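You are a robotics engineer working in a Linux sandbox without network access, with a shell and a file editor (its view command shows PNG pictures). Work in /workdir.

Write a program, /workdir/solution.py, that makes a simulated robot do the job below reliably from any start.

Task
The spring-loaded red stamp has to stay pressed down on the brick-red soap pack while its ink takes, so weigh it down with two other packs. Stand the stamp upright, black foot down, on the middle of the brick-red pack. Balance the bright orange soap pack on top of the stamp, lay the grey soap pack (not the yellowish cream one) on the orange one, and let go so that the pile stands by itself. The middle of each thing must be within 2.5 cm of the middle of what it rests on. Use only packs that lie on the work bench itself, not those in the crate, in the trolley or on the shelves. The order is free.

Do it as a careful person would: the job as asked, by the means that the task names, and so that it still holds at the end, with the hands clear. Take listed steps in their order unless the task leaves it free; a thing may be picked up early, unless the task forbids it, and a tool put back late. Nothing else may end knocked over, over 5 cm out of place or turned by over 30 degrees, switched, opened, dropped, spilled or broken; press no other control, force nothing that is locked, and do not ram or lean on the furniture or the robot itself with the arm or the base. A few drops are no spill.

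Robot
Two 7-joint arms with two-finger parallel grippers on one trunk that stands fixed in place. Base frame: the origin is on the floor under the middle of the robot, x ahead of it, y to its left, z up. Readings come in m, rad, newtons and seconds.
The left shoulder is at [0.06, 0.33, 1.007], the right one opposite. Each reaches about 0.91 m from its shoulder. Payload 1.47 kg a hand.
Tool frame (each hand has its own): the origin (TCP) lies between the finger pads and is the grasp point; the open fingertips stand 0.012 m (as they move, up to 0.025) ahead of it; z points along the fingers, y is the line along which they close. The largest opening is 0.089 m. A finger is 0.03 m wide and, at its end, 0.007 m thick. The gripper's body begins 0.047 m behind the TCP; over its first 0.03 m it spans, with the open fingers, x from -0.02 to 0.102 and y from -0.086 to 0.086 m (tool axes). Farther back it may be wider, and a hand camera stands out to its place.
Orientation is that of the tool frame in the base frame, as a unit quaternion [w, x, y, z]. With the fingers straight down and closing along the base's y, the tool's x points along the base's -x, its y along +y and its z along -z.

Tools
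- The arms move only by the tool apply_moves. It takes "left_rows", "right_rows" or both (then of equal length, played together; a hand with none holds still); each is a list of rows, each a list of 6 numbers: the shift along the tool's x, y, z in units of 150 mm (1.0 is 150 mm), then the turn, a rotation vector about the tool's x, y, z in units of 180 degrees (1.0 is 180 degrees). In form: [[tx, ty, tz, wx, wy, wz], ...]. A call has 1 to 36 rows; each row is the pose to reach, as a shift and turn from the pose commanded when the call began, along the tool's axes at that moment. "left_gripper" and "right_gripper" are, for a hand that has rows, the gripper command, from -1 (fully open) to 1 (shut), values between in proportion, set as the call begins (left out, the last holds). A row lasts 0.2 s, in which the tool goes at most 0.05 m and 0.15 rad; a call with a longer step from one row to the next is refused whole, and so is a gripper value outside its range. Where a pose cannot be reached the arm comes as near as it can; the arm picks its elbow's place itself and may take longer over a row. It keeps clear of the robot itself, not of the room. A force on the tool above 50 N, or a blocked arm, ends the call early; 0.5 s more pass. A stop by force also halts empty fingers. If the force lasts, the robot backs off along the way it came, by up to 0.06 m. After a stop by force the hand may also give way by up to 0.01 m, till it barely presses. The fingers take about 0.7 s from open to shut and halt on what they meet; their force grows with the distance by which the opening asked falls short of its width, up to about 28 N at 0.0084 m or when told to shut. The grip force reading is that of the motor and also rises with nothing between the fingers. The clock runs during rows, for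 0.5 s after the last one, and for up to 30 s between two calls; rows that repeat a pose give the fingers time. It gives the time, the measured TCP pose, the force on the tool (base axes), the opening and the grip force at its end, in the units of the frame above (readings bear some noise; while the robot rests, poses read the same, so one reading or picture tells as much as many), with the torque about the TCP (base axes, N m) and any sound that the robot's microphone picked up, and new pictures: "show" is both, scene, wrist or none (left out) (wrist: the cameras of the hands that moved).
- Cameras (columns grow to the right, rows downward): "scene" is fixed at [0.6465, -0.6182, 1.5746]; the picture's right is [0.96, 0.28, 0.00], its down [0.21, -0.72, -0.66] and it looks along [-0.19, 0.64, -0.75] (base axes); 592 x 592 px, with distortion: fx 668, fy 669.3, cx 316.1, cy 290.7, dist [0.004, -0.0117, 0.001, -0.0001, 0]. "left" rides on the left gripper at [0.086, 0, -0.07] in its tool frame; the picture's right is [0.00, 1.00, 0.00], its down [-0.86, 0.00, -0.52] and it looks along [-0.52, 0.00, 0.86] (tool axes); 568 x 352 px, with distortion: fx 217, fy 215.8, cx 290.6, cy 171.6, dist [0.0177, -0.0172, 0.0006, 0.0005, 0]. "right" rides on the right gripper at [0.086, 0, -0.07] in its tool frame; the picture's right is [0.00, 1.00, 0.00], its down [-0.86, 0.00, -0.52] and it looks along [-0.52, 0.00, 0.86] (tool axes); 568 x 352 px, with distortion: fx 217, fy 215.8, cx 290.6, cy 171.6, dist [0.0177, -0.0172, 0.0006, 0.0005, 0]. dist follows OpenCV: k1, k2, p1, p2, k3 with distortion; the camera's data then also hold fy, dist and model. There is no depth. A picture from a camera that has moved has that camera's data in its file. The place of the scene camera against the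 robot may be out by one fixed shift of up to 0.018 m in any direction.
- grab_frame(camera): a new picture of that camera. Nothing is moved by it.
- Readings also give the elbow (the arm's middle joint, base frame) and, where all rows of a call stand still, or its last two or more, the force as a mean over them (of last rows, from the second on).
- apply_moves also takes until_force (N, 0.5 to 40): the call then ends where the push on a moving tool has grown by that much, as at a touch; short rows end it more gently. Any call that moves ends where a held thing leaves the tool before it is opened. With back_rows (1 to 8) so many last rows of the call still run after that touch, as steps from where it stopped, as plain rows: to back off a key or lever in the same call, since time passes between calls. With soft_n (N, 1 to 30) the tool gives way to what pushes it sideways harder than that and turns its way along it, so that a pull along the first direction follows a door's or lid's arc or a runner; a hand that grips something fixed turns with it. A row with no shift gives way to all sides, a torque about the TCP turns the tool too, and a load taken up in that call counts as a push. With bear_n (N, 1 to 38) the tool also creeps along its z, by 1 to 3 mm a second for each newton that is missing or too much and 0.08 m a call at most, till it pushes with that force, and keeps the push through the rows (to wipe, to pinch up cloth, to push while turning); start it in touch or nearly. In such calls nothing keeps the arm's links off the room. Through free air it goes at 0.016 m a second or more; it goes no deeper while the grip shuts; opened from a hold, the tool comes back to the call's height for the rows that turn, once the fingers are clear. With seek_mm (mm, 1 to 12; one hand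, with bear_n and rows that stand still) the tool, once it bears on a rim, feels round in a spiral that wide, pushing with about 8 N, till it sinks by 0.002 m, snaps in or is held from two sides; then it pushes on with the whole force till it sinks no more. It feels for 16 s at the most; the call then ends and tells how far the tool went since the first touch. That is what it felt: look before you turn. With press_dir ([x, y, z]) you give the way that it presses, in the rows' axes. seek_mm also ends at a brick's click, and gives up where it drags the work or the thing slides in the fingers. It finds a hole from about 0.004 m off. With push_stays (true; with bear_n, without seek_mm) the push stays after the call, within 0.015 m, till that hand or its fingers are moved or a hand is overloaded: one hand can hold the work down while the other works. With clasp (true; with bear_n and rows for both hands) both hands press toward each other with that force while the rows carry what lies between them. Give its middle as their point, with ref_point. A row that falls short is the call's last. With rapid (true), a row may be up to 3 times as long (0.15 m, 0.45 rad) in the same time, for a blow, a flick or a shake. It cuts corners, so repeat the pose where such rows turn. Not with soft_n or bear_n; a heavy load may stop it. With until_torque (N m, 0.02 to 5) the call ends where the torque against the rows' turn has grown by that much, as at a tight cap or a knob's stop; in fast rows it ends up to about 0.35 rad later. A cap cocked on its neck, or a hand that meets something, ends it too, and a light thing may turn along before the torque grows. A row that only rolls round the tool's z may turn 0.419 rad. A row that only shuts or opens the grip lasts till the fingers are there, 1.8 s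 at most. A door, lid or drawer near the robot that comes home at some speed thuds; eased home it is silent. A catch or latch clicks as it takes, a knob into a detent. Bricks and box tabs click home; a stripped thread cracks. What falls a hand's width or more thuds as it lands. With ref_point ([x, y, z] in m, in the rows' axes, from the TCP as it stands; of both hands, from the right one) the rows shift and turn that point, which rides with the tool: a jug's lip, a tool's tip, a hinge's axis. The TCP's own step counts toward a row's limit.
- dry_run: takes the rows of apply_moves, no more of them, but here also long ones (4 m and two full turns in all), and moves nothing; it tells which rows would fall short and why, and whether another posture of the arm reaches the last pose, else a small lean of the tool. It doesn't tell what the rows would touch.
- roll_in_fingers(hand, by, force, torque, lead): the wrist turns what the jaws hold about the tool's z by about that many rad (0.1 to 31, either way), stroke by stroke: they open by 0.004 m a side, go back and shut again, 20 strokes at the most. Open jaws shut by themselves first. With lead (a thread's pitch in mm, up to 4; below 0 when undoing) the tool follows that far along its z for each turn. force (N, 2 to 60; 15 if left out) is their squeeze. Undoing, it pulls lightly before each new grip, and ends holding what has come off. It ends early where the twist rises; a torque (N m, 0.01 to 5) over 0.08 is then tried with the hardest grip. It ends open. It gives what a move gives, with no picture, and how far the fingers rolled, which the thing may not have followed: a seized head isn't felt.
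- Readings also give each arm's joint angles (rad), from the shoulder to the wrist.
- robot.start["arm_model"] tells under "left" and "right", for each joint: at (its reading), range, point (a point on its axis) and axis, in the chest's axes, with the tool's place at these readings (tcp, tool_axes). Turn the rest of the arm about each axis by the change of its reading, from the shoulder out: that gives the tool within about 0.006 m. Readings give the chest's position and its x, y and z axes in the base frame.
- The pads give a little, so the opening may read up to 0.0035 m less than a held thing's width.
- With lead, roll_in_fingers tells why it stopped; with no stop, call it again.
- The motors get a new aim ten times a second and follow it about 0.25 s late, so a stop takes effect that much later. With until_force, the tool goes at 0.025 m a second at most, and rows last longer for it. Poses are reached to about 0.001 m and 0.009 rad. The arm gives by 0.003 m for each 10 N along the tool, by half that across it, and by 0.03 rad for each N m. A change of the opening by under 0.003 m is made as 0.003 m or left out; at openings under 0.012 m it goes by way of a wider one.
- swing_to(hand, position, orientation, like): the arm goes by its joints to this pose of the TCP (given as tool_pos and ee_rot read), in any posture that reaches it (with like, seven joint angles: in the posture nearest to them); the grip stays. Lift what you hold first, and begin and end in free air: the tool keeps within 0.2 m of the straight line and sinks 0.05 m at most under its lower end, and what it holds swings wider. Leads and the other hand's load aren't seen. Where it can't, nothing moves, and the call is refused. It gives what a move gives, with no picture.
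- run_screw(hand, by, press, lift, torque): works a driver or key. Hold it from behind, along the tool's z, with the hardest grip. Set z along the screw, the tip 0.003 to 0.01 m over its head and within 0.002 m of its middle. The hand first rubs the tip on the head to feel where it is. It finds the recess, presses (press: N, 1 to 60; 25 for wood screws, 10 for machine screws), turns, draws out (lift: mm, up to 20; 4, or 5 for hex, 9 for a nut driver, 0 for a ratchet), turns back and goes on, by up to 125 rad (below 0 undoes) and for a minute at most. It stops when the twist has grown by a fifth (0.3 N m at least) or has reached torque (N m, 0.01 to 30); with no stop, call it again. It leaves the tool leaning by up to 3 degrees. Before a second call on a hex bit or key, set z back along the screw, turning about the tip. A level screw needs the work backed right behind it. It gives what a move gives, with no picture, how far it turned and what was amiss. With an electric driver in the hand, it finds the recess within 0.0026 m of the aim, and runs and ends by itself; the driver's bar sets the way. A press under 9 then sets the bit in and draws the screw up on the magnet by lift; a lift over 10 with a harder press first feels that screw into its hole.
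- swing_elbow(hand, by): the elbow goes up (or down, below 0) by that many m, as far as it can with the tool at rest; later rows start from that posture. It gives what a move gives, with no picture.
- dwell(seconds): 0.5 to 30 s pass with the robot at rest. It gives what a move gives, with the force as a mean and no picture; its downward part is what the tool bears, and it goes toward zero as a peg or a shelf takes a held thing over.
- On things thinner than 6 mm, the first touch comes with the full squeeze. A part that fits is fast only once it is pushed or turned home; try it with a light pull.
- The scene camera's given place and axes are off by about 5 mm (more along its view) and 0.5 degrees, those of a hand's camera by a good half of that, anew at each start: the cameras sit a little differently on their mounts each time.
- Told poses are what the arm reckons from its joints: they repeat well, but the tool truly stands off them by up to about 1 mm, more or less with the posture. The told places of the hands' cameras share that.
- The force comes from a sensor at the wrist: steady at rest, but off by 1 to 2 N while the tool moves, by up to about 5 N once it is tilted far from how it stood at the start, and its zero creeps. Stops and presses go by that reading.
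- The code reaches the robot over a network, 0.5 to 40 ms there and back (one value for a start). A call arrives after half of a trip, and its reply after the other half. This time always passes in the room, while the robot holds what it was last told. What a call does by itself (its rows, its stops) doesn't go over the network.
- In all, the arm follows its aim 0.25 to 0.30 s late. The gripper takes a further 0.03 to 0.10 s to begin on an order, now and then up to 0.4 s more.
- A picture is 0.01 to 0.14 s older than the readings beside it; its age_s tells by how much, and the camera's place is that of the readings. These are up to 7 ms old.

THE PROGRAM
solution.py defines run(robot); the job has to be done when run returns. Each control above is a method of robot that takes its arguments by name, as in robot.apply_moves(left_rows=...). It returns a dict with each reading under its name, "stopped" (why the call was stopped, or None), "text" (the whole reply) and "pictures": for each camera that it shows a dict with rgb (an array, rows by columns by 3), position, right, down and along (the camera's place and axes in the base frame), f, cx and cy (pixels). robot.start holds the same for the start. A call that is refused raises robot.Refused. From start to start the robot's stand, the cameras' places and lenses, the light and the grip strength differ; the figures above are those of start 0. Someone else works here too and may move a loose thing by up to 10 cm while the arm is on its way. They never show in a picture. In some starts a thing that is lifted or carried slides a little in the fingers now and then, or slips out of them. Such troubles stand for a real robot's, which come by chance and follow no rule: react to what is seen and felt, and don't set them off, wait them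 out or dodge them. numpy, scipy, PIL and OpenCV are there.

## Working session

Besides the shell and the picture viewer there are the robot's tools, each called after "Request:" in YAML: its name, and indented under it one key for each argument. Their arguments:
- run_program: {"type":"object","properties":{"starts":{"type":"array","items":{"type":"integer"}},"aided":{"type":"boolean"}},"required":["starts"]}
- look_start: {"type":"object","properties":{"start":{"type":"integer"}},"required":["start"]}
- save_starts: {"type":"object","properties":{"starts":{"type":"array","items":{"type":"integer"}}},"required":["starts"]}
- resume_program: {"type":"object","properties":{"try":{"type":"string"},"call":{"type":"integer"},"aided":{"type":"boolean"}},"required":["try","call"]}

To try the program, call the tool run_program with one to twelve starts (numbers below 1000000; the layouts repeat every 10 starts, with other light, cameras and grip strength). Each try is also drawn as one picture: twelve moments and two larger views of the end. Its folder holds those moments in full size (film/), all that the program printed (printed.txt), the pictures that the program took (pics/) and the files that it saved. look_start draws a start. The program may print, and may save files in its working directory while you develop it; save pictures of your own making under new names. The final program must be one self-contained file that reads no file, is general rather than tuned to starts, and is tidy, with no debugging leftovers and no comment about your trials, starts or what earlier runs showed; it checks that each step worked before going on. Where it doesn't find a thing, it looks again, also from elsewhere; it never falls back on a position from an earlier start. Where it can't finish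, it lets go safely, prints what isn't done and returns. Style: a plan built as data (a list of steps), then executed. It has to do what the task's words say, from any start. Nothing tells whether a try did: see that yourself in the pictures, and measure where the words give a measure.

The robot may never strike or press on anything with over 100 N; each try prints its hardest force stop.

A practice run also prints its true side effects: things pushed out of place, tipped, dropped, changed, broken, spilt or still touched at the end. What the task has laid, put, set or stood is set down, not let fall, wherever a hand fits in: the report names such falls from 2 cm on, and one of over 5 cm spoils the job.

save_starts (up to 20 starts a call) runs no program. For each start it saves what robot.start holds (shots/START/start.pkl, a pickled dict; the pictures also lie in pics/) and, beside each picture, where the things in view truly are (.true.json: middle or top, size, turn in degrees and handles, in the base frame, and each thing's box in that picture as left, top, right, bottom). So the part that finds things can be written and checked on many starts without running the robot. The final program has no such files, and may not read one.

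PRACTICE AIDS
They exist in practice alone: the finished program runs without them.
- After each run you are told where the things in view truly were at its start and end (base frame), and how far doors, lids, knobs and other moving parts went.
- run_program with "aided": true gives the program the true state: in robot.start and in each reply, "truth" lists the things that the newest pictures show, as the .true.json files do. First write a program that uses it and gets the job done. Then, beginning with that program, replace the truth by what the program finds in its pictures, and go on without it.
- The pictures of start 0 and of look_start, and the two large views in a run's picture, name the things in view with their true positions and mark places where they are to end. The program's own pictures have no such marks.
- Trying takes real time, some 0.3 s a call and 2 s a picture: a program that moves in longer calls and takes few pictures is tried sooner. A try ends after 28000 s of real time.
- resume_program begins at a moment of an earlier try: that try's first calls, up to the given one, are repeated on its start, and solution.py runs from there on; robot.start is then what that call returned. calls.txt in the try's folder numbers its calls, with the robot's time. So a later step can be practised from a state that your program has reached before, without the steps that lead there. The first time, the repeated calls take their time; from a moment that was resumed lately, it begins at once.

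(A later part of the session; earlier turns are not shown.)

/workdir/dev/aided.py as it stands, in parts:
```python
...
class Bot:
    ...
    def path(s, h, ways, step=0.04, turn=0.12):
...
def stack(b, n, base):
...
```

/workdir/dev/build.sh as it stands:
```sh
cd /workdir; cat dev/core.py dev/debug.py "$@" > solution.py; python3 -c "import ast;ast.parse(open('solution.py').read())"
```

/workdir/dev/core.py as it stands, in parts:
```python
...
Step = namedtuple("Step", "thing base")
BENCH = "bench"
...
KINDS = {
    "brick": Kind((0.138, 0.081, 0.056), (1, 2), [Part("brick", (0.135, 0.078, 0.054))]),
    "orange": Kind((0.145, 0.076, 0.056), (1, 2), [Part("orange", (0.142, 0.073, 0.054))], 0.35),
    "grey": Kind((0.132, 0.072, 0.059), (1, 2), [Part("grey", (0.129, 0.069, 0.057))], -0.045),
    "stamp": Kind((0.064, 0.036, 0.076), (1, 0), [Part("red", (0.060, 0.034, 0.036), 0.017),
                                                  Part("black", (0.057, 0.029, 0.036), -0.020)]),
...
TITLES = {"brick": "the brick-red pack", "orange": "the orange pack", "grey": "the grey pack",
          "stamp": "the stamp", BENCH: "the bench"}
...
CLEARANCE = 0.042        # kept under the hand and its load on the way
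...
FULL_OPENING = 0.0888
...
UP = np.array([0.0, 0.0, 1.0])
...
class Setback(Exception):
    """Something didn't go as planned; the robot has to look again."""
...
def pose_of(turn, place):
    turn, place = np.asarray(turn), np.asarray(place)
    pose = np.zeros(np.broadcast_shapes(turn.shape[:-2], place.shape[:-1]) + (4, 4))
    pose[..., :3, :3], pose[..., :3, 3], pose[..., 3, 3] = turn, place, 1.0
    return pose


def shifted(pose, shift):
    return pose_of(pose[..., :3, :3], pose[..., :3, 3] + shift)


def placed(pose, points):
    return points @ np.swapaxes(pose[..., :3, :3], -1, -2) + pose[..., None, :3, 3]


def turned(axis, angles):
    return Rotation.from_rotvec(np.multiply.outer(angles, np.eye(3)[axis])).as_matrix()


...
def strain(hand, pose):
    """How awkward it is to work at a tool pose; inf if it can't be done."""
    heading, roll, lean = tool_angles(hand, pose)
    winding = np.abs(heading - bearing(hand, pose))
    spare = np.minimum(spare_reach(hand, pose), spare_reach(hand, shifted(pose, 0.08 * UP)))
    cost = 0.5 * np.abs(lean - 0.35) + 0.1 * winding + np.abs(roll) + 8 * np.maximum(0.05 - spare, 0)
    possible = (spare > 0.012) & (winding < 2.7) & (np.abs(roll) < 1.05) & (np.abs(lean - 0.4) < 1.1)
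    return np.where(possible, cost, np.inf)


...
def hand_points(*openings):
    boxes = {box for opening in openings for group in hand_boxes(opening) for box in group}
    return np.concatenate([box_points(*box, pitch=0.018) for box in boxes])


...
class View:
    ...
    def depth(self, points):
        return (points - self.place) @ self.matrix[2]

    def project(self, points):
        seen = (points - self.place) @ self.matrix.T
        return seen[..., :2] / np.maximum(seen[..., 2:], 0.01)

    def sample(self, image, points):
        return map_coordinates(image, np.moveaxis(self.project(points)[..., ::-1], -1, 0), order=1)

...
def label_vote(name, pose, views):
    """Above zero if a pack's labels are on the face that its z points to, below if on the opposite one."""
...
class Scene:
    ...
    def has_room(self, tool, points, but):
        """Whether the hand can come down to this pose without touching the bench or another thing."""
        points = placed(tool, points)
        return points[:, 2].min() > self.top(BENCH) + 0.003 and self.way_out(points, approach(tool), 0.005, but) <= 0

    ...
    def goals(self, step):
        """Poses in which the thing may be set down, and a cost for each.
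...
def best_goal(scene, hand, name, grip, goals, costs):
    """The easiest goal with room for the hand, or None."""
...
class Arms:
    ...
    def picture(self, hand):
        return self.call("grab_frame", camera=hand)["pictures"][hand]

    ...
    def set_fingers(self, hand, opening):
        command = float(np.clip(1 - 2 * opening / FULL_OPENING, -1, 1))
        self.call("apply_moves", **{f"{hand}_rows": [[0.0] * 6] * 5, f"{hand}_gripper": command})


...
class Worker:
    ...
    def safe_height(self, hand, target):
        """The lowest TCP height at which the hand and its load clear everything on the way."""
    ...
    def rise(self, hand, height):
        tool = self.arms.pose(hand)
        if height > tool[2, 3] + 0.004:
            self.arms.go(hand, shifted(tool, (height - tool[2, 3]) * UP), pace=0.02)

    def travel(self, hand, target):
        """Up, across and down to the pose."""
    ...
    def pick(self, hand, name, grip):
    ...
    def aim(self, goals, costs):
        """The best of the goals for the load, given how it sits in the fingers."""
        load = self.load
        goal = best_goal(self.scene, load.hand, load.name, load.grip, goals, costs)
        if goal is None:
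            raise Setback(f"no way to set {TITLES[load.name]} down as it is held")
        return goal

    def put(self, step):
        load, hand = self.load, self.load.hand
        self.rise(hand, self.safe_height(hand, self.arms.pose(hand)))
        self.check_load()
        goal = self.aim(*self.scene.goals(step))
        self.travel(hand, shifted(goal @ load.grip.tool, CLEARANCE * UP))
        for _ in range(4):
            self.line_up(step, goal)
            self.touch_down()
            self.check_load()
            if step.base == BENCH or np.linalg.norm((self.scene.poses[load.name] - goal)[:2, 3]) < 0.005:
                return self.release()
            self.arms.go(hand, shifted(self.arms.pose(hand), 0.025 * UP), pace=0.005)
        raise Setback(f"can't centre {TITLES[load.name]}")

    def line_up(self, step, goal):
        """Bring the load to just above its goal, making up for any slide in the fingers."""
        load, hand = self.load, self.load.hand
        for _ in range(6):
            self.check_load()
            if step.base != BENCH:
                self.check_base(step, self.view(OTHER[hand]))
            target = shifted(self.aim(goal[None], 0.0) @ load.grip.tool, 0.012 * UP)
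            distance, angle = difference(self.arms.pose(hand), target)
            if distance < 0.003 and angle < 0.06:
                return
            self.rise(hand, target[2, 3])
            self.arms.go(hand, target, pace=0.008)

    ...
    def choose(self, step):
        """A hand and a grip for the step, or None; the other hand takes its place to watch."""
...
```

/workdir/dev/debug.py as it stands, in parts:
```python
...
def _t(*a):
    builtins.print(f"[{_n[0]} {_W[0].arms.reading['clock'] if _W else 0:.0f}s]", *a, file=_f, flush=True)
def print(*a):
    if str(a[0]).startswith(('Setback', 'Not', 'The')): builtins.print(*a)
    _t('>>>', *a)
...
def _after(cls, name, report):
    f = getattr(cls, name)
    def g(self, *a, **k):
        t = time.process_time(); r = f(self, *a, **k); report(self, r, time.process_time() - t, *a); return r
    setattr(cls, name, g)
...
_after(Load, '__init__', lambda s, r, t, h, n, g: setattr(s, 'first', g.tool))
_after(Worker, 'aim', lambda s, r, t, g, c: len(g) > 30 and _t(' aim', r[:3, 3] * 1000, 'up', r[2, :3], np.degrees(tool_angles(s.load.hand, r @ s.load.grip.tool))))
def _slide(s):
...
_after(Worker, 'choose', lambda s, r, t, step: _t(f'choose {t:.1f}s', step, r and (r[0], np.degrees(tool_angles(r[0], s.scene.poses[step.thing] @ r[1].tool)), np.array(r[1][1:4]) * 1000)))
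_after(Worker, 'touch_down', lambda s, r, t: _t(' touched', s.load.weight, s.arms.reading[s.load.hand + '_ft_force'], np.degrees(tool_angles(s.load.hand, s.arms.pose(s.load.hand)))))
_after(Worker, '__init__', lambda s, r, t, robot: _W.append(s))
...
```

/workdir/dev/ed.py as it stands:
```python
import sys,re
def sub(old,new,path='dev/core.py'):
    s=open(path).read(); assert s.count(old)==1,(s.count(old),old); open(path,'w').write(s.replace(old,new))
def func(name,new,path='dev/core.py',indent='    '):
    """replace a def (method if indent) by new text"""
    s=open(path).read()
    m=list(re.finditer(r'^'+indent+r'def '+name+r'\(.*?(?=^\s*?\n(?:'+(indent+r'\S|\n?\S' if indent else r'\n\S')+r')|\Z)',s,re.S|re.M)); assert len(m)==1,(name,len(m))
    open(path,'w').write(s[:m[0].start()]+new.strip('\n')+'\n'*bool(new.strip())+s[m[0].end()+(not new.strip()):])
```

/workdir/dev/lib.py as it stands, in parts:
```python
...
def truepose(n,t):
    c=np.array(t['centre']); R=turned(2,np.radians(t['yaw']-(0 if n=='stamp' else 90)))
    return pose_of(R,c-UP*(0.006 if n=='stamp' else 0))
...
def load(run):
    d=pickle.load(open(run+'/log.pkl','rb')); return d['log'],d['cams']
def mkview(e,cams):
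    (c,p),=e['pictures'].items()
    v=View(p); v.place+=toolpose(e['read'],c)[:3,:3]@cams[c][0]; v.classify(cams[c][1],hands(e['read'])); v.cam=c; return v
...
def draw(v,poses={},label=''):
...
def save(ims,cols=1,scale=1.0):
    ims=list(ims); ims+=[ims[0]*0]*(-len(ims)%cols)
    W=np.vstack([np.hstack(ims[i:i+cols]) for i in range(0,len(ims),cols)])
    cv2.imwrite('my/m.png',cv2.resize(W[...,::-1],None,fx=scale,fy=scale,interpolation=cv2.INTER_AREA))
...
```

View /workdir/runs/014_start1/film.png

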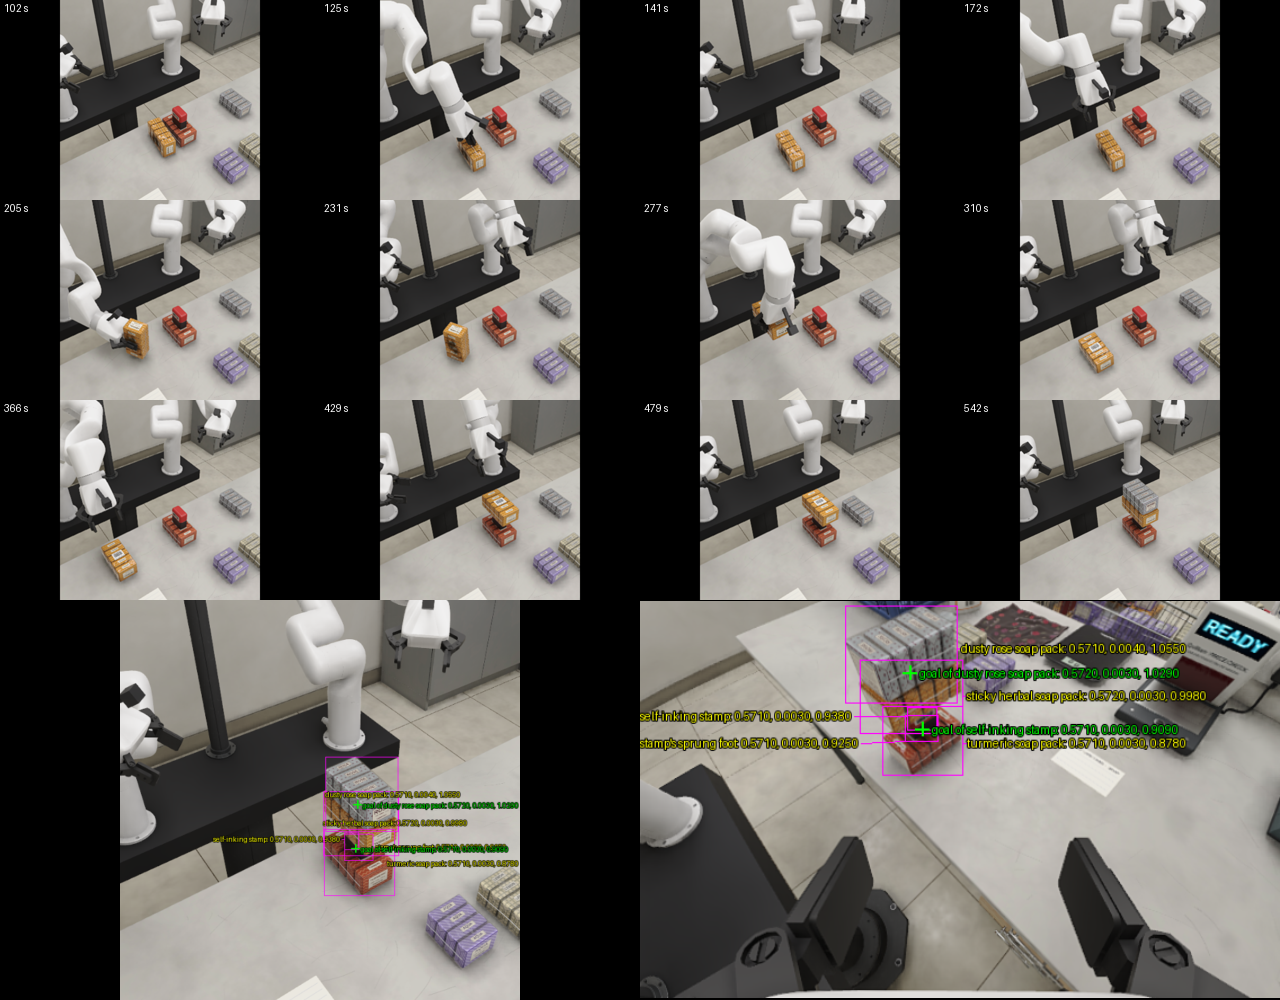

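```bash
cd /workdir && cat > /tmp/lv.py <<'E'
import sys; sys.path.insert(0,'dev')
from lib import *
log,cams=load(sys.argv[1]); name=sys.argv[2]; lo,hi=int(sys.argv[3]),int(sys.argv[4])
es=[e for e in log if lo<=e['n']<=hi and 'survey' in e['tag']]
ims=[]
for e in es:
    v=mkview(e,cams); nxt=next(x for x in log if x['n']>e['n'] and 'survey' not in x['tag'] and name in x['poses'])
    pose=nxt['poses'][name]
    c=v.project(pose[:3,3]); print(e['n'],v.cam,'sight',((v.place-pose[:3,3])@pose[:3,:3])*1000,'vote %.4f'%label_vote(name,pose,[v]))
    crop=cv2.getRectSubPix(v.rgb,(130,130),tuple(map(float,c))); crop=cv2.resize(crop,None,fx=2.4,fy=2.4,interpolation=cv2.INTER_CUBIC).clip(0,255).astype(np.uint8)
    z=v.project(pose[:3,3]+0.06*pose[:3,2]); cv2.line(crop,(156,156),tuple(int(x) for x in 156+(z-c)*2.4),(0,0,255),1)
    cv2.putText(crop,str(e['n']),(3,14),0,0.5,(255,255,0),1); ims.append(crop)
save(ims,4)
E
python3 /tmp/lv.py runs/014_start1 orange 28 124
```

```text
28 left sight [-260.3 -386.5  441.2] vote 0.2222
29 right sight [-201.9 -380.2 -163.6] vote 0.0166
31 left sight [ -67.5 -382.5  273.1] vote 1.1353
34 right sight [ -45.1 -374.    33.3] vote -0.0000
72 left sight [-348.7  -78.3  524.7] vote 0.7573
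73 right sight [-343.1  211.4   -9.2] vote 0.0000
75 left sight [-345.7 -142.1  279. ] vote 0.5816
78 right sight [-337.4  -27.3   67.6] vote -0.0001
116 left sight [-184.3  509.7  395.2] vote 0.7287
117 right sight [-185.8  -95.8  388.7] vote 0.8014
119 left sight [-11.9 324.9 392.2] vote 1.6526
122 right sight [-12.5  84.  382.7] vote 3.5329
```

View /workdir/my/m.png

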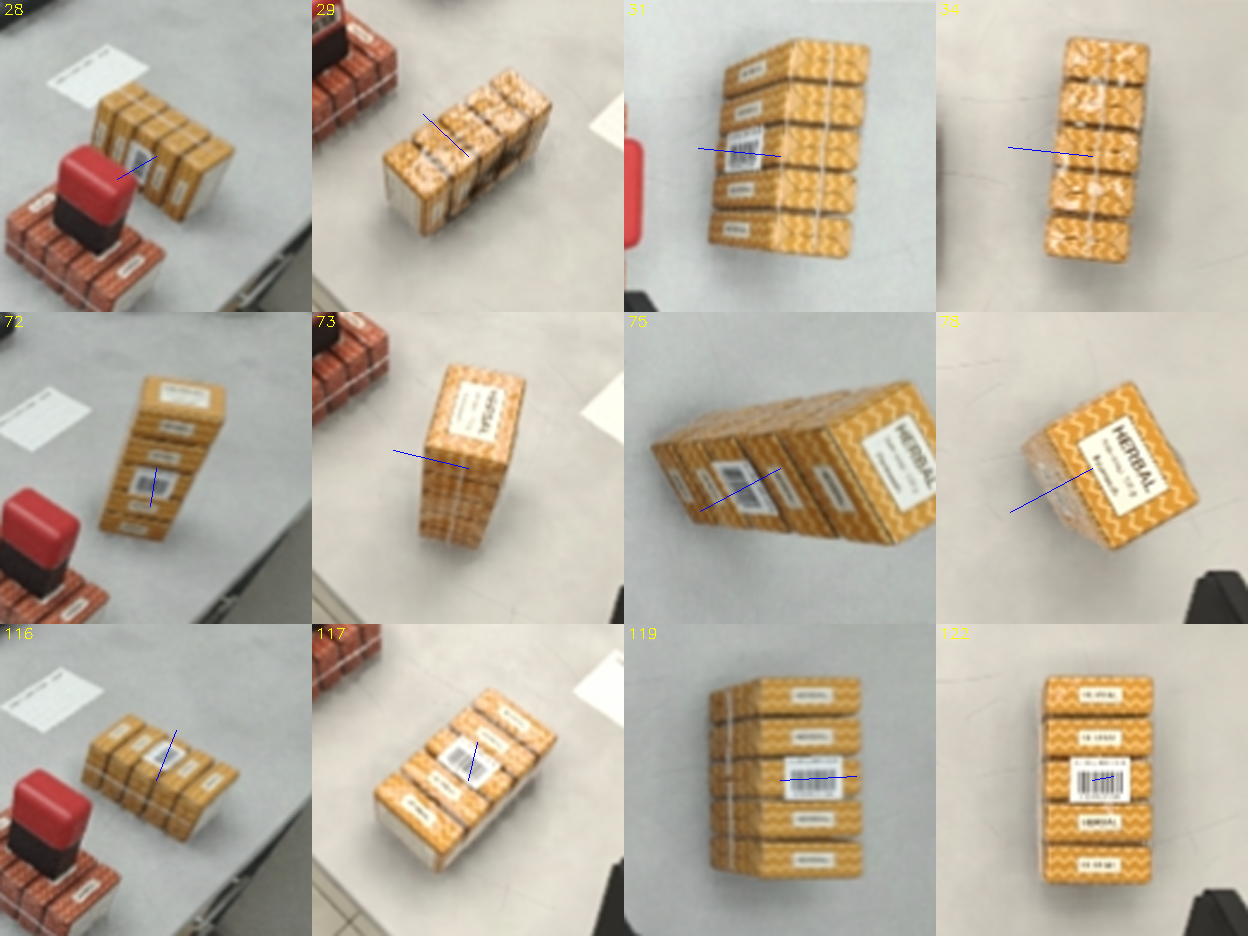

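```bash
cd /workdir && cat > dev/mkinject.py <<'E'
"""usage: mkinject.py start:kind:thing:args ...  -> builds solution.py with dev-only fault injection"""
import sys,pickle,subprocess
cases={}
for a in sys.argv[1:]:
    s,*rest=a.split(':'); d=pickle.load(open(f'shots/{s}/start.pkl','rb'))
    cases[round(float(d['pictures']['scene']['f']),3)]=rest
open('/tmp/inject.py','w').write('''
_CASES = %r
_case = []
_put = Worker.put
def _put2(self, step):
    if _case and _case[0] == 'drop' and _case[1] == step.thing:
        off = np.r_[[float(x) / 1000 for x in _case[2].split(',')], 0]; _case.clear()
        load, hand = self.load, self.load.hand
        self.rise(hand, self.safe_height(hand, self.arms.pose(hand)))
        goal = self.aim(*self.scene.goals(step))
        self.travel(hand, shifted(goal @ load.grip.tool, CLEARANCE * UP + off))
        _t('INJECT drop')
        self.arms.set_fingers(hand, FULL_OPENING)
        raise Setback('injected drop')
    return _put(self, step)
Worker.put = _put2
_survey = Worker.survey
def _survey2(self, thorough):
    _survey(self, thorough or _case[:1] == ['flip'])
    if _case and _case[0] == 'flip':
        n = _case[1]; ax, ang = _case[2].split(','); _case.clear()
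        true = self.scene.poses[n]; rel = pose_of(turned(int(ax), np.radians(float(ang))), np.zeros(3))
        self.scene.poses[n] = true @ rel
        _t('INJECT flip')
        step = Step(n, BENCH)
        for _ in range(2):
            hand, grip = self.choose(step); self.pick(hand, n, grip); self.put(step)
            held = self.scene.poses[n]
            _survey(self, True)
            seen = self.scene.poses[n]
            self.scene.poses[n] = seen if seen[:3, 2] @ held[:3, 2] > 0 else seen @ rel
        _survey(self, True)
Worker.survey = _survey2
_run2 = run
def run(robot):
    _case.extend(_CASES.get(round(float(robot.start['pictures']['scene']['f']), 3), []))
    _run2(robot)
''' % cases)
subprocess.run('bash dev/build.sh /tmp/inject.py',shell=True)
E
python3 - <<'E'
import sys; sys.path.insert(0,'dev')
from ed import *
sub("+ 8 * np.maximum(0.05 - spare, 0)","+ 20 * np.maximum(0.05 - spare, 0)")
sub("""            target = shifted(self.aim(goal[None], 0.0) @ load.grip.tool, 0.012 * UP)
""","""            if not self.scene.has_room(goal @ load.grip.tool, hand_points(load.grip.width), load.name):
                raise Setback(f"no room to set {TITLES[load.name]} down as it is held")
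            target = shifted(goal @ load.grip.tool, 0.012 * UP)
""")
func("aim","")
sub("""        goal = self.aim(*self.scene.goals(step))
""","""        goal = best_goal(self.scene, hand, load.name, load.grip, *self.scene.goals(step))
        if goal is None:
            raise Setback(f"no way to set {TITLES[load.name]} down as it is held")
""")
s=open('dev/debug.py').read()
s='\n'.join(l for l in s.split('\n') if "_after(Worker, 'aim'" not in l)
s=s.replace("_after(Worker, 'touch_down'","_after(Worker, 'line_up', lambda s, r, t, step, g: step.base == BENCH and _t(' goal', g[:3, 3] * 1000, 'up', g[2, :3]))\n_after(Worker, 'touch_down'")
open('dev/debug.py','w').write(s)
sub("goal = self.aim(*self.scene.goals(step))","goal = best_goal(self.scene, hand, load.name, load.grip, *self.scene.goals(step))",'dev/mkinject.py')
E
grep -n "def aim" -B3 -A3 dev/core.py; grep -n "def put" -B4 -A8 dev/core.py
python3 dev/mkinject.py 0:flip:grey:0,180 2:drop:stamp:0,45 4:drop:orange:0,-45 5:drop:grey:0,50
```

```text
935-        self.check_load()
936-        self.arms.go(hand, shifted(self.arms.pose(hand), 0.02 * UP), pace=0.005)
937-        self.load.weight = empty - self.arms.upward_force(hand)
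938-
939:    def put(self, step):
940-        load, hand = self.load, self.load.hand
941-        self.rise(hand, self.safe_height(hand, self.arms.pose(hand)))
942-        self.check_load()
943-        goal = best_goal(self.scene, hand, load.name, load.grip, *self.scene.goals(step))
944-        if goal is None:
945-            raise Setback(f"no way to set {TITLES[load.name]} down as it is held")
946-        self.travel(hand, shifted(goal @ load.grip.tool, CLEARANCE * UP))
947-        for _ in range(4):
```

Request:
run_program:
  starts: [0,2,4,5]
  aided: true

```text
start 0: the program crashed; ended at 132 s after 68 calls; force stops 0; side effects: none; picture: runs/015_start0/film.png
truly, at the start (base frame, m): self-inking stamp middle [0.6, 0.07, 0.894], turned 90.0 degrees; turmeric soap pack middle [0.62, -0.1, 0.878], turned 90.0 degrees; sticky herbal soap pack middle [0.62, -0.3, 0.878], turned 90.0 degrees; dusty rose soap pack middle [0.64, 0.2, 0.879], turned 90.0 degrees; stamp's sprung foot middle [0.6, 0.07, 0.869], slid to -0.0 (shut 0.0, open 0.012)
truly, at the end (base frame, m): self-inking stamp middle [0.6, 0.07, 0.894], turned 90.0 degrees; turmeric soap pack middle [0.62, -0.1, 0.878], turned 90.0 degrees; sticky herbal soap pack middle [0.62, -0.3, 0.878], turned 90.0 degrees; dusty rose soap pack middle [0.611, 0.212, 0.916], turned -15.0 degrees; stamp's sprung foot middle [0.6, 0.07, 0.869], slid to -0.0 (shut 0.0, open 0.012)
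truly, parts that move: stamp's sprung foot slides from 0 (shut) to 12 (open) mm: -0 at the start, -0 to -0 on the way, -0 at the end; scan key slides from 0 (shut) to 2 (open) mm: -0 at the start, -0 to -0 on the way, -0 at the end
Traceback (most recent call last):
  File "solution.py", line 1185, in run
    _run2(robot)
    ~~~~~^^^^^^^
  File "solution.py", line 1145, in run
    _run(robot)
    ~~~~^^^^^^^
  File "solution.py", line 1062, in run
    worker.survey(thorough=worker.setbacks > 0)
    ~~~~~~~~~~~~~^^^^^^^^^^^^^^^^^^^^^^^^^^^^^^
  File "solution.py", line 1178, in _survey2
    seen = self.scene.poses[n]
           ~~~~~~~~~~~~~~~~^^^
KeyError: 'grey'

start 2: the program ran to its end; ended at 240 s after 173 calls; force stops 0; side effects: none; picture: runs/015_start2/film.png
truly, at the start (base frame, m): self-inking stamp middle [0.55, 0.12, 0.894], turned 90.0 degrees; turmeric soap pack middle [0.57, -0.05, 0.878], turned 90.0 degrees; sticky herbal soap pack middle [0.57, -0.25, 0.878], turned 90.0 degrees; dusty rose soap pack middle [0.59, 0.25, 0.879], turned 90.0 degrees; stamp's sprung foot middle [0.55, 0.12, 0.869], slid to -0.0 (shut 0.0, open 0.012)
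truly, at the end (base frame, m): self-inking stamp middle [0.57, -0.05, 0.938], turned 1.0 degrees; turmeric soap pack middle [0.57, -0.05, 0.878], turned 90.0 degrees; sticky herbal soap pack middle [0.57, -0.05, 0.998], turned 91.0 degrees; dusty rose soap pack middle [0.57, -0.049, 1.055], turned 91.0 degrees; stamp's sprung foot middle [0.57, -0.05, 0.925], slid to 0.012 (shut 0.0, open 0.012)
truly, parts that move: stamp's sprung foot slides from 0 (shut) to 12 (open) mm: -0 at the start, -0 to 12 on the way, 12 at the end; scan key slides from 0 (shut) to 2 (open) mm: -0 at the start, -0 to -0 on the way, -0 at the end; kitchen scale tare button slides from 0 (shut) to 2 (open) mm: -0 at the start, -0 to -0 on the way, -0 at the end
Setback: injected drop.
The pile stands.

start 4: the program ran to its end; ended at 235 s after 177 calls; force stops 0; side effects: none; picture: runs/015_start4/film.png
truly, at the start (base frame, m): self-inking stamp middle [0.55, 0.17, 0.894], turned 90.0 degrees; turmeric soap pack middle [0.57, 0.0, 0.878], turned 90.0 degrees; sticky herbal soap pack middle [0.57, -0.2, 0.878], turned 90.0 degrees; dusty rose soap pack middle [0.59, 0.3, 0.879], turned 90.0 degrees; stamp's sprung foot middle [0.55, 0.17, 0.869], slid to -0.0 (shut 0.0, open 0.012)
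truly, at the end (base frame, m): self-inking stamp middle [0.571, 0.0, 0.938], turned -179.0 degrees; turmeric soap pack middle [0.57, 0.0, 0.878], turned 90.0 degrees; sticky herbal soap pack middle [0.571, 0.0, 0.998], turned 89.0 degrees; dusty rose soap pack middle [0.57, -0.001, 1.055], turned 90.0 degrees; stamp's sprung foot middle [0.571, 0.0, 0.925], slid to 0.012 (shut 0.0, open 0.012)
truly, parts that move: stamp's sprung foot slides from 0 (shut) to 12 (open) mm: -0 at the start, -0 to 12 on the way, 12 at the end
Setback: stopped in row 4 (right hand): the held thing left the tool; the commanded pose is now the measured one.
The pile stands.

start 5: the program ran to its end; ended at 349 s after 241 calls; force stops 0; side effects: none; picture: runs/015_start5/film.png
truly, at the start (base frame, m): self-inking stamp middle [0.55, 0.12, 0.894], turned 90.0 degrees; turmeric soap pack middle [0.57, -0.05, 0.878], turned 90.0 degrees; sticky herbal soap pack middle [0.57, -0.25, 0.878], turned 90.0 degrees; dusty rose soap pack middle [0.59, 0.25, 0.879], turned 90.0 degrees; stamp's sprung foot middle [0.55, 0.12, 0.869], slid to -0.0 (shut 0.0, open 0.012)
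truly, at the end (base frame, m): self-inking stamp middle [0.57, -0.051, 0.938], turned 1.0 degrees; turmeric soap pack middle [0.57, -0.05, 0.878], turned 90.0 degrees; sticky herbal soap pack middle [0.569, -0.057, 0.998], turned 91.0 degrees; dusty rose soap pack middle [0.567, -0.057, 1.055], turned -89.0 degrees; stamp's sprung foot middle [0.57, -0.051, 0.925], slid to 0.012 (shut 0.0, open 0.012)
truly, parts that move: stamp's sprung foot slides from 0 (shut) to 12 (open) mm: -0 at the start, -0 to 12 on the way, 12 at the end; scan key slides from 0 (shut) to 2 (open) mm: -0 at the start, -0 to -0 on the way, -0 at the end
Setback: the orange pack has moved.
Setback: injected drop.
Setback: the grey pack is not in the fingers.
The pile stands.
```

```bash
cd /workdir && cat > dev/tr.sh <<'E'
# short trace: tr.sh run [from] [to]
awk -v a=${2:-0} -v b=${3:-9999} '{n=substr($1,2)+0; if(n>=a&&n<=b)print}' runs/$1/trace.txt | grep -v "check_base\| follow \| load \|touched" | sed -E 's/ bench 0\.[0-9]+//; s/Step\(thing=//; s/array//g; s/; the commanded pose.*//; s/ +/ /g; s/(brick|orange|grey|stamp) d\[ ?-?[0-4]\.[0-9]? +-?[0-4]\.[0-9]? +-?[0-5]\.[0-9]? ?\] yaw -?[0-4] tilt 0\/0/\1 ok/g' | cut -c1-230
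E
bash dev/tr.sh 015_start0; echo; bash dev/tr.sh 015_start2 20 80; echo; bash dev/tr.sh 015_start5 120; grep -c INJECT runs/015_start4/trace.txt;  python3 dev/lib.py runs/015_start0 45,46,48,51,54,57 2 0.6
```

```text
[6 14s] survey 2 1.6s brick ok | orange ok | grey ok | stamp ok strays []
[12 27s] survey 4 3.8s brick ok | orange ok | grey ok | stamp ok strays []
[12 27s] INJECT flip
[14 33s] choose 0.1s 'grey', base='bench') ('left', ([-0.7, 0. , -6.9]), ([72. , 88.8, 25.6]))
[37 66s] goal [610. 210. 916.3] up [-1. -0. 0.]
[50 86s] survey 2 2.3s brick ok | orange ok | stamp ok MISSING ['grey'] strays []
[56 100s] survey 4 3.8s brick ok | orange ok | stamp ok MISSING ['grey'] strays []
[62 115s] survey 6 5.3s brick ok | orange ok | stamp ok MISSING ['grey'] strays []
[68 132s] survey 8 6.1s brick ok | orange ok | stamp ok MISSING ['grey'] strays []
[68 132s] END {'stamp': ([0.6, 0.07, 0.894], 0), 'brick': ([0.62, -0.1, 0.878], 0), 'orange': ([0.62, -0.3, 0.878], 0), 'grey': ([0.611, 0.212, 0.916], 90)}

[27 47s] INJECT drop
[28 50s] >>> Setback: injected drop.
[35 60s] survey 2 2.1s brick ok | orange ok | grey ok | stamp ok strays []
[41 74s] survey 4 4.0s brick ok | orange ok | grey ok | stamp ok strays []
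[41 74s] >>> Setting the stamp on the brick-red pack.
[43 80s] choose 0.1s 'stamp', base='brick') ('right', ([89.8, -0. , 27.5]), ([63., 83., 9.]))

[121 165s] survey 2 2.2s brick ok | orange ok | grey ok | stamp ok strays []
[121 165s] >>> Setting the grey pack on the orange pack.
[123 169s] choose 0.0s 'grey', base='orange') ('left', ([-1. , -0. , 27.5]), ([72. , 88.8, 25.7]))
[128 176s] track pick/inspect/follow grey 4.2 1
[145 197s] INJECT drop
[146 199s] TRUE orange [0.569, -0.052, 1.002] -> [0.569, -0.057, 1.001] 91.0 0
[146 199s] >>> Setback: injected drop.
[152 207s] survey 2 1.6s brick d[ 5.6 -2.2 -5.3] yaw 1 tilt 0/0 | orange ok | grey d[ 6.5 -5.8 -10.3] yaw -6 tilt 121/180 | stamp d[ 5.6 -1.2 1.1] yaw -0 tilt 0/0 strays ['grey']
[158 220s] survey 4 3.1s brick ok | orange ok | grey d[ -0.3 0.1 -10.2] yaw -0 tilt 90/180 | stamp ok strays ['grey']
[158 220s] >>> Setting the grey pack on the bench.
[160 226s] choose 0.2s 'grey', base='bench') ('left', ([ -5.4, -0. , -13.8]), ([60. , 80. , 17.2]))
[167 234s] track pick/follow grey 4.2 1
[174 242s] >>> Setback: the grey pack is not in the fingers.
[182 255s] survey 2 1.6s brick ok | orange ok | grey d[ 8. -1.5 -16.1] yaw -5 tilt 21/180 | stamp ok strays ['grey']
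[188 268s] survey 4 2.8s brick ok | orange ok | stamp ok MISSING ['grey'] strays []
[194 282s] survey 6 4.1s brick ok | orange ok | grey d[ 0.4 2.7 -13.2] yaw -2 tilt 0/180 | stamp ok strays []
[194 282s] >>> Setting the grey pack on the orange pack.
[196 288s] choose 0.0s 'grey', base='orange') ('right', ([-6.7, -0. , 20.6]), ([72. , 88.8, 14.2]))
[224 321s] TRUE stamp [0.57, -0.051, 0.942] -> [0.57, -0.051, 0.938] 1.0 0
[235 335s] survey 2 2.5s brick ok | orange ok | grey d[18.6 4.1 -1.7] yaw -3 tilt 0/180 | stamp ok strays ['grey']
[241 349s] survey 4 4.3s brick ok | orange ok | grey d[ 1. 0.9 -5.6] yaw -0 tilt 0/180 | stamp ok strays []
[241 349s] >>> The pile stands.
[241 349s] END {'stamp': ([0.57, -0.051, 0.938], 0), 'brick': ([0.57, -0.05, 0.878], 0), 'orange': ([0.569, -0.057, 0.998], 0), 'grey': ([0.567, -0.057, 1.055], 180)}
0
```

View /workdir/my/m.png

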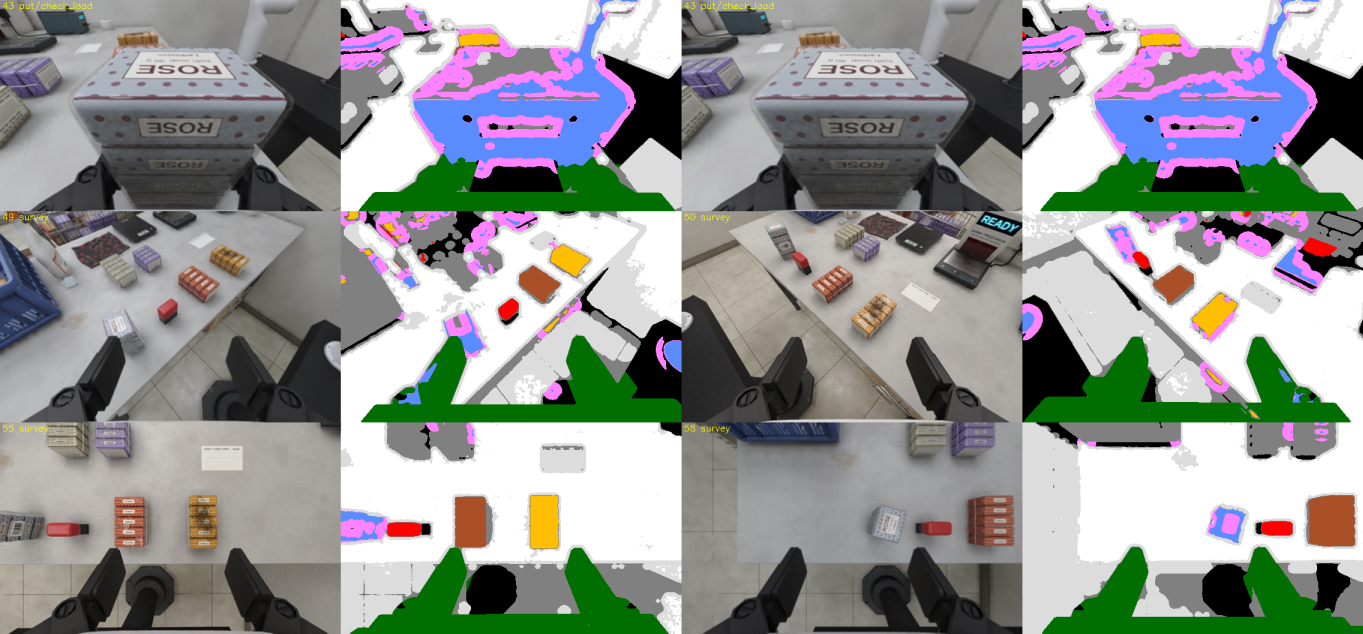

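```bash
cd /workdir && cat > dev/crops.py <<'E'
"""crops.py run:name:n1,n2.. ...  crops round the true place with masks"""
import sys; sys.path.insert(0,'dev')
from lib import *
ims=[]
for a in sys.argv[1:]:
    r,name,ns=a.split(':'); log,cams=load('runs/'+r)
    for n in ns.split(','):
        e=min(log,key=lambda e:abs(e['n']-int(n))); v=mkview(e,cams)
        c=v.project(np.array(e['truth'][name]['centre'])); d=draw(v); W=v.shape[1]
        size=int(np.clip(217*0.2/v.depth(np.array(e['truth'][name]['centre'])),60,300))
        im=np.hstack([cv2.resize(cv2.getRectSubPix(np.ascontiguousarray(x),(size,size),tuple(map(float,c))),(170,170),interpolation=cv2.INTER_CUBIC) for x in (d[:,:W],d[:,W:])])
        cv2.putText(im,f"{e['n']}{v.cam[0]}",(3,14),0,0.5,(255,255,0),1); ims.append(im)
save(ims,4)
E
python3 dev/crops.py 015_start0:grey:49,50,52,55,58,61,64,67 015_start5:grey:151,152,154,157,162,166,167,181,182,184,187,190,193,234,235,237,240
```

```text
(no output)
```

View /workdir/my/m.png

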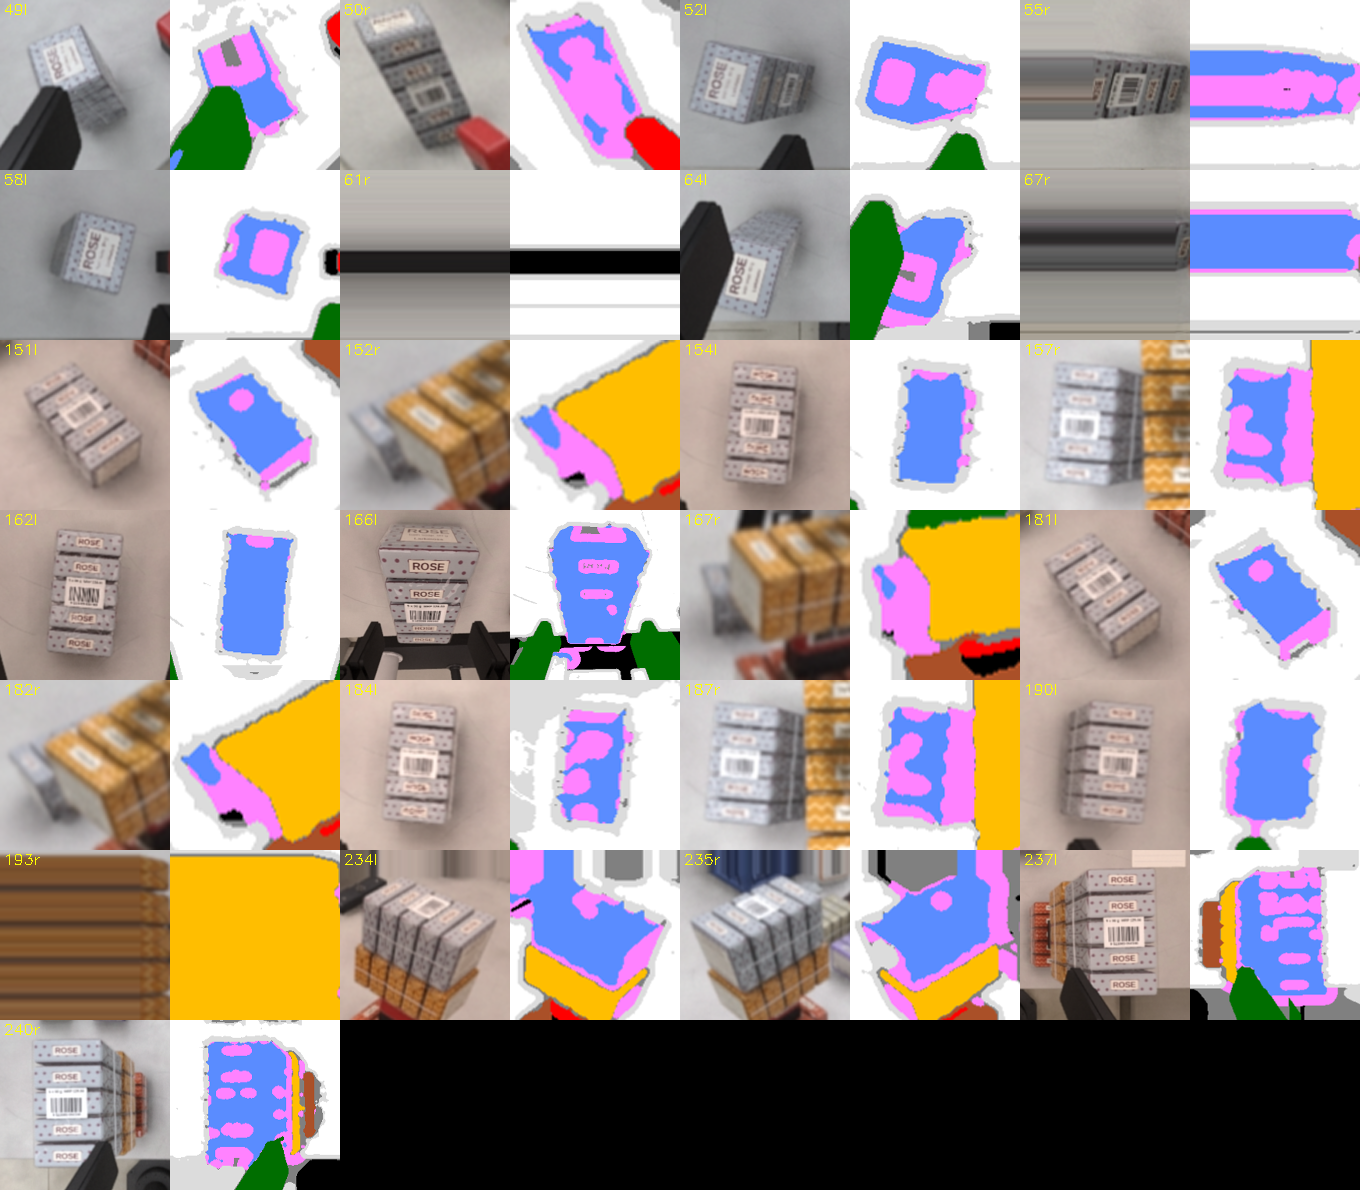

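```bash
cd /workdir && cat > dev/stick.py <<'E'
import sys; sys.path.insert(0,'dev')
from lib import *
def patch(v,name,pose,side):
    k=KINDS[name]; g=np.mgrid[-0.07:0.0701:0.001,-0.04:0.0401:0.001].transpose(1,2,0)
    pts=placed(pose,np.dstack([g,np.full(g.shape[:2],side*k.parts[0].size[2]/2)]).reshape(-1,3))
    return np.stack([v.sample(v.rgb[...,c],pts) for c in range(3)],-1).reshape(141,81,3).clip(0,255).astype(np.uint8)
ims=[]
for r,name,ns in (('014_start1','orange',(116,117,119,122,129)),('015_start5','grey',(151,154,157,162,190,237)),('013_start1','orange',(5,6,54)),('013_start1','grey',(5,6,103,124))):
    log,cams=load('runs/'+r)
    for n in ns:
        e=min(log,key=lambda e:abs(e['n']-n)); v=mkview(e,cams); im=cv2.resize(patch(v,name,truepose(name,e['truth'][name]),1),None,fx=1.8,fy=1.8)
        for a in (-.02,-.01,0,.01,.02): cv2.line(im,(int((a+.04)*1800),0),(int((a+.04)*1800),8),(255,0,0)); cv2.line(im,(0,int((a+.07)*1800)),(8,int((a+.07)*1800)),(255,0,0))
        ims.append(im)
save(ims,9)
E
python3 dev/stick.py
```

```text
(no output)
```

View /workdir/my/m.png

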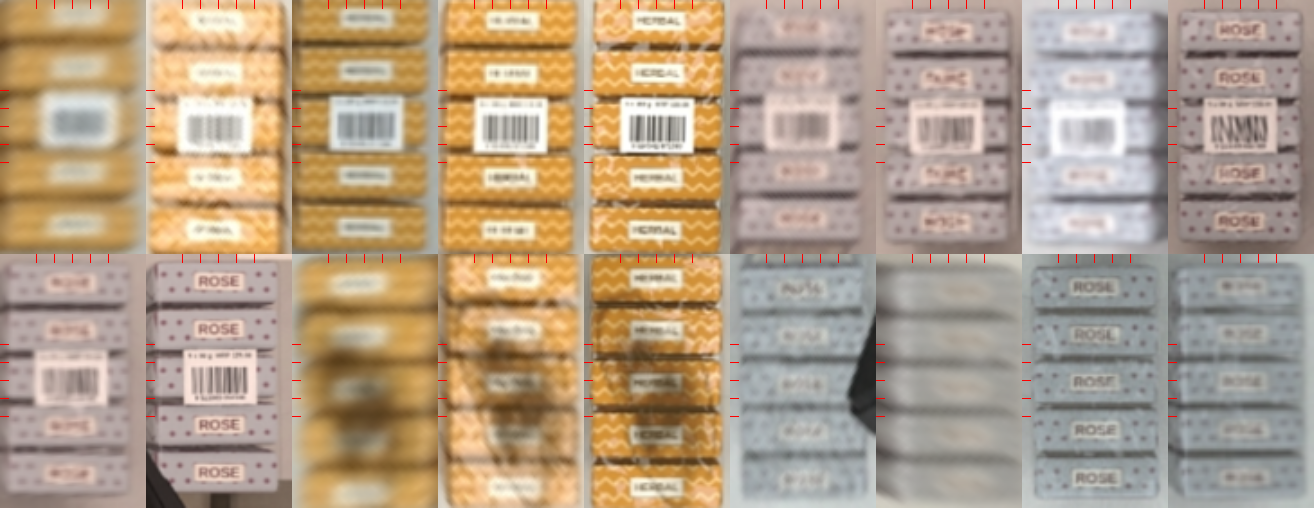

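```bash
cd /workdir && cat > dev/stick2.py <<'E'
import sys; sys.path.insert(0,'dev')
from lib import *
import collections
def cue(v,name,pose,side):
    size=KINDS[name].parts[0].size
    g=np.mgrid[-0.05:0.0501:0.002,-0.03:0.0301:0.002].transpose(1,2,0)
    pts=placed(pose,np.dstack([g,np.full(g.shape[:2],side*size[2]/2)]))
    w=v.sample(v.log.min(2),pts).astype(np.float32)
    ins=v.sample(1.0*(~v.hands),pts).mean()
    T=np.zeros((21,23),np.float32); T[3:18,1:22]=1; T[6:15,3:20]=-0.8
    r=cv2.matchTemplate(w[11:40],T,cv2.TM_CCOEFF_NORMED).max()
    rim=(T>0).astype(np.float32)/(T>0).sum()
    c=cv2.matchTemplate(w[11:40],rim,cv2.TM_CCORR).max()-np.median(w)
    return ins,r,c
R=collections.defaultdict(list)
for r in sorted(glob.glob('runs/01[2-5]*')):
    log,cams=load(r)
    for e in log:
        if 'survey' not in e['tag'] and 'inspect' not in e['tag']: continue
        v=None
        for name in ('orange','grey'):
            t=e['truth'].get(name)
            if not t or t['tilt'] not in (0,180) or t['centre'][2]>0.9: continue
            v=v or mkview(e,cams); pose=shifted(truepose(name,t),np.random.normal(0,.002,3))
            ins,a,c=cue(v,name,pose,1)
            s=(v.place-pose[:3,3]); area=(s[2]-.028)/np.linalg.norm(s)**3
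            vis=v.sample(1.0*v.masks[name],placed(pose,np.array(list(itertools.product(np.linspace(-.05,.05,9),(-.028,.028),[.028]))))).mean()
            if ins>.99 and vis>.5: R[name,t['tilt']].append((a,c,area))
for k,x in R.items():
    x=np.array(x)
    for lab,m in (('far',x[:,2]<3),('near',x[:,2]>=3)):
        if m.any(): print(k,lab,m.sum(),'corr',np.percentile(x[m,0],[0,5,50,95,100])*100,'rim',np.percentile(x[m,1],[0,5,50,95,100])*100)
E
OMP_NUM_THREADS=1 python3 dev/stick2.py
```

```text
Traceback (most recent call last):
  File "/workdir/dev/stick2.py", line 25, in <module>
    ins,a,c=cue(v,name,pose,1)
            ~~~^^^^^^^^^^^^^^^
  File "/workdir/dev/stick2.py", line 13, in cue
    c=cv2.matchTemplate(w[11:40],rim,cv2.TM_CCORR).max()-np.median(w)
      ~~~~~~~~~~~~~~~~~^^^^^^^^^^^^^^^^^^^^^^^^^^^
cv2.error: OpenCV(4.12.0) /io/opencv/modules/imgproc/src/templmatch.cpp:1168: error: (-215:Assertion failed) (depth == CV_8U || depth == CV_32F) && type == _templ.type() && _img.dims() <= 2 in function 'matchTemplate'
```

```bash
cd /workdir && sed -i 's|rim=(T>0).astype(np.float32)/(T>0).sum()|rim=np.float32((T>0)/(T>0).sum())|' dev/stick2.py && OMP_NUM_THREADS=1 python3 dev/stick2.py
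```

```text
('orange', 0) far 38 corr [20.9 24.  37.1 49.  50.1] rim [-3.   0.2  9.7 16.7 22.5]
('orange', 0) near 88 corr [ 9.3 14.8 28.9 47.4 50.4] rim [-8.8 -6.8  7.7 22.7 29.3]
('grey', 0) far 69 corr [22.8 26.  40.  50.1 51.5] rim [0.  0.8 2.  3.4 4.7]
('grey', 0) near 134 corr [21.6 25.9 31.  38.7 43.6] rim [-1.3 -0.4  1.1  2.7  4.1]
('orange', 180) far 4 corr [ 2.9  3.3 12.5 20.3 20.4] rim [38.  38.1 52.2 70.6 71.4]
('orange', 180) near 8 corr [12.5 13.5 18.1 21.6 22.5] rim [35.  37.  71.1 77.3 78.4]
('grey', 180) near 10 corr [47.3 47.5 52.5 57.8 58.5] rim [13.2 13.3 14.7 16.9 17. ]
```

```bash
cd /workdir && sed -i 's|v.log.min(2)|v.log.mean(2)|' dev/stick2.py && OMP_NUM_THREADS=1 python3 dev/stick2.py | sed 's/corr.*rim/rim/'
```

```text
('orange', 0) far 38 rim [-6.7 -5.5  5.1 11.1 11.4]
('orange', 0) near 89 rim [-10.   -8.   -0.9   9.5  13.1]
('grey', 0) far 68 rim [0.8 1.1 2.6 3.8 4.8]
('grey', 0) near 135 rim [-0.4  0.3  1.6  2.8  3.3]
('orange', 180) far 4 rim [21.2 21.4 28.6 35.4 35.4]
('orange', 180) near 8 rim [17.3 18.8 33.1 36.9 37.1]
('grey', 180) near 10 rim [13.4 13.5 14.9 16.  16.1]
```

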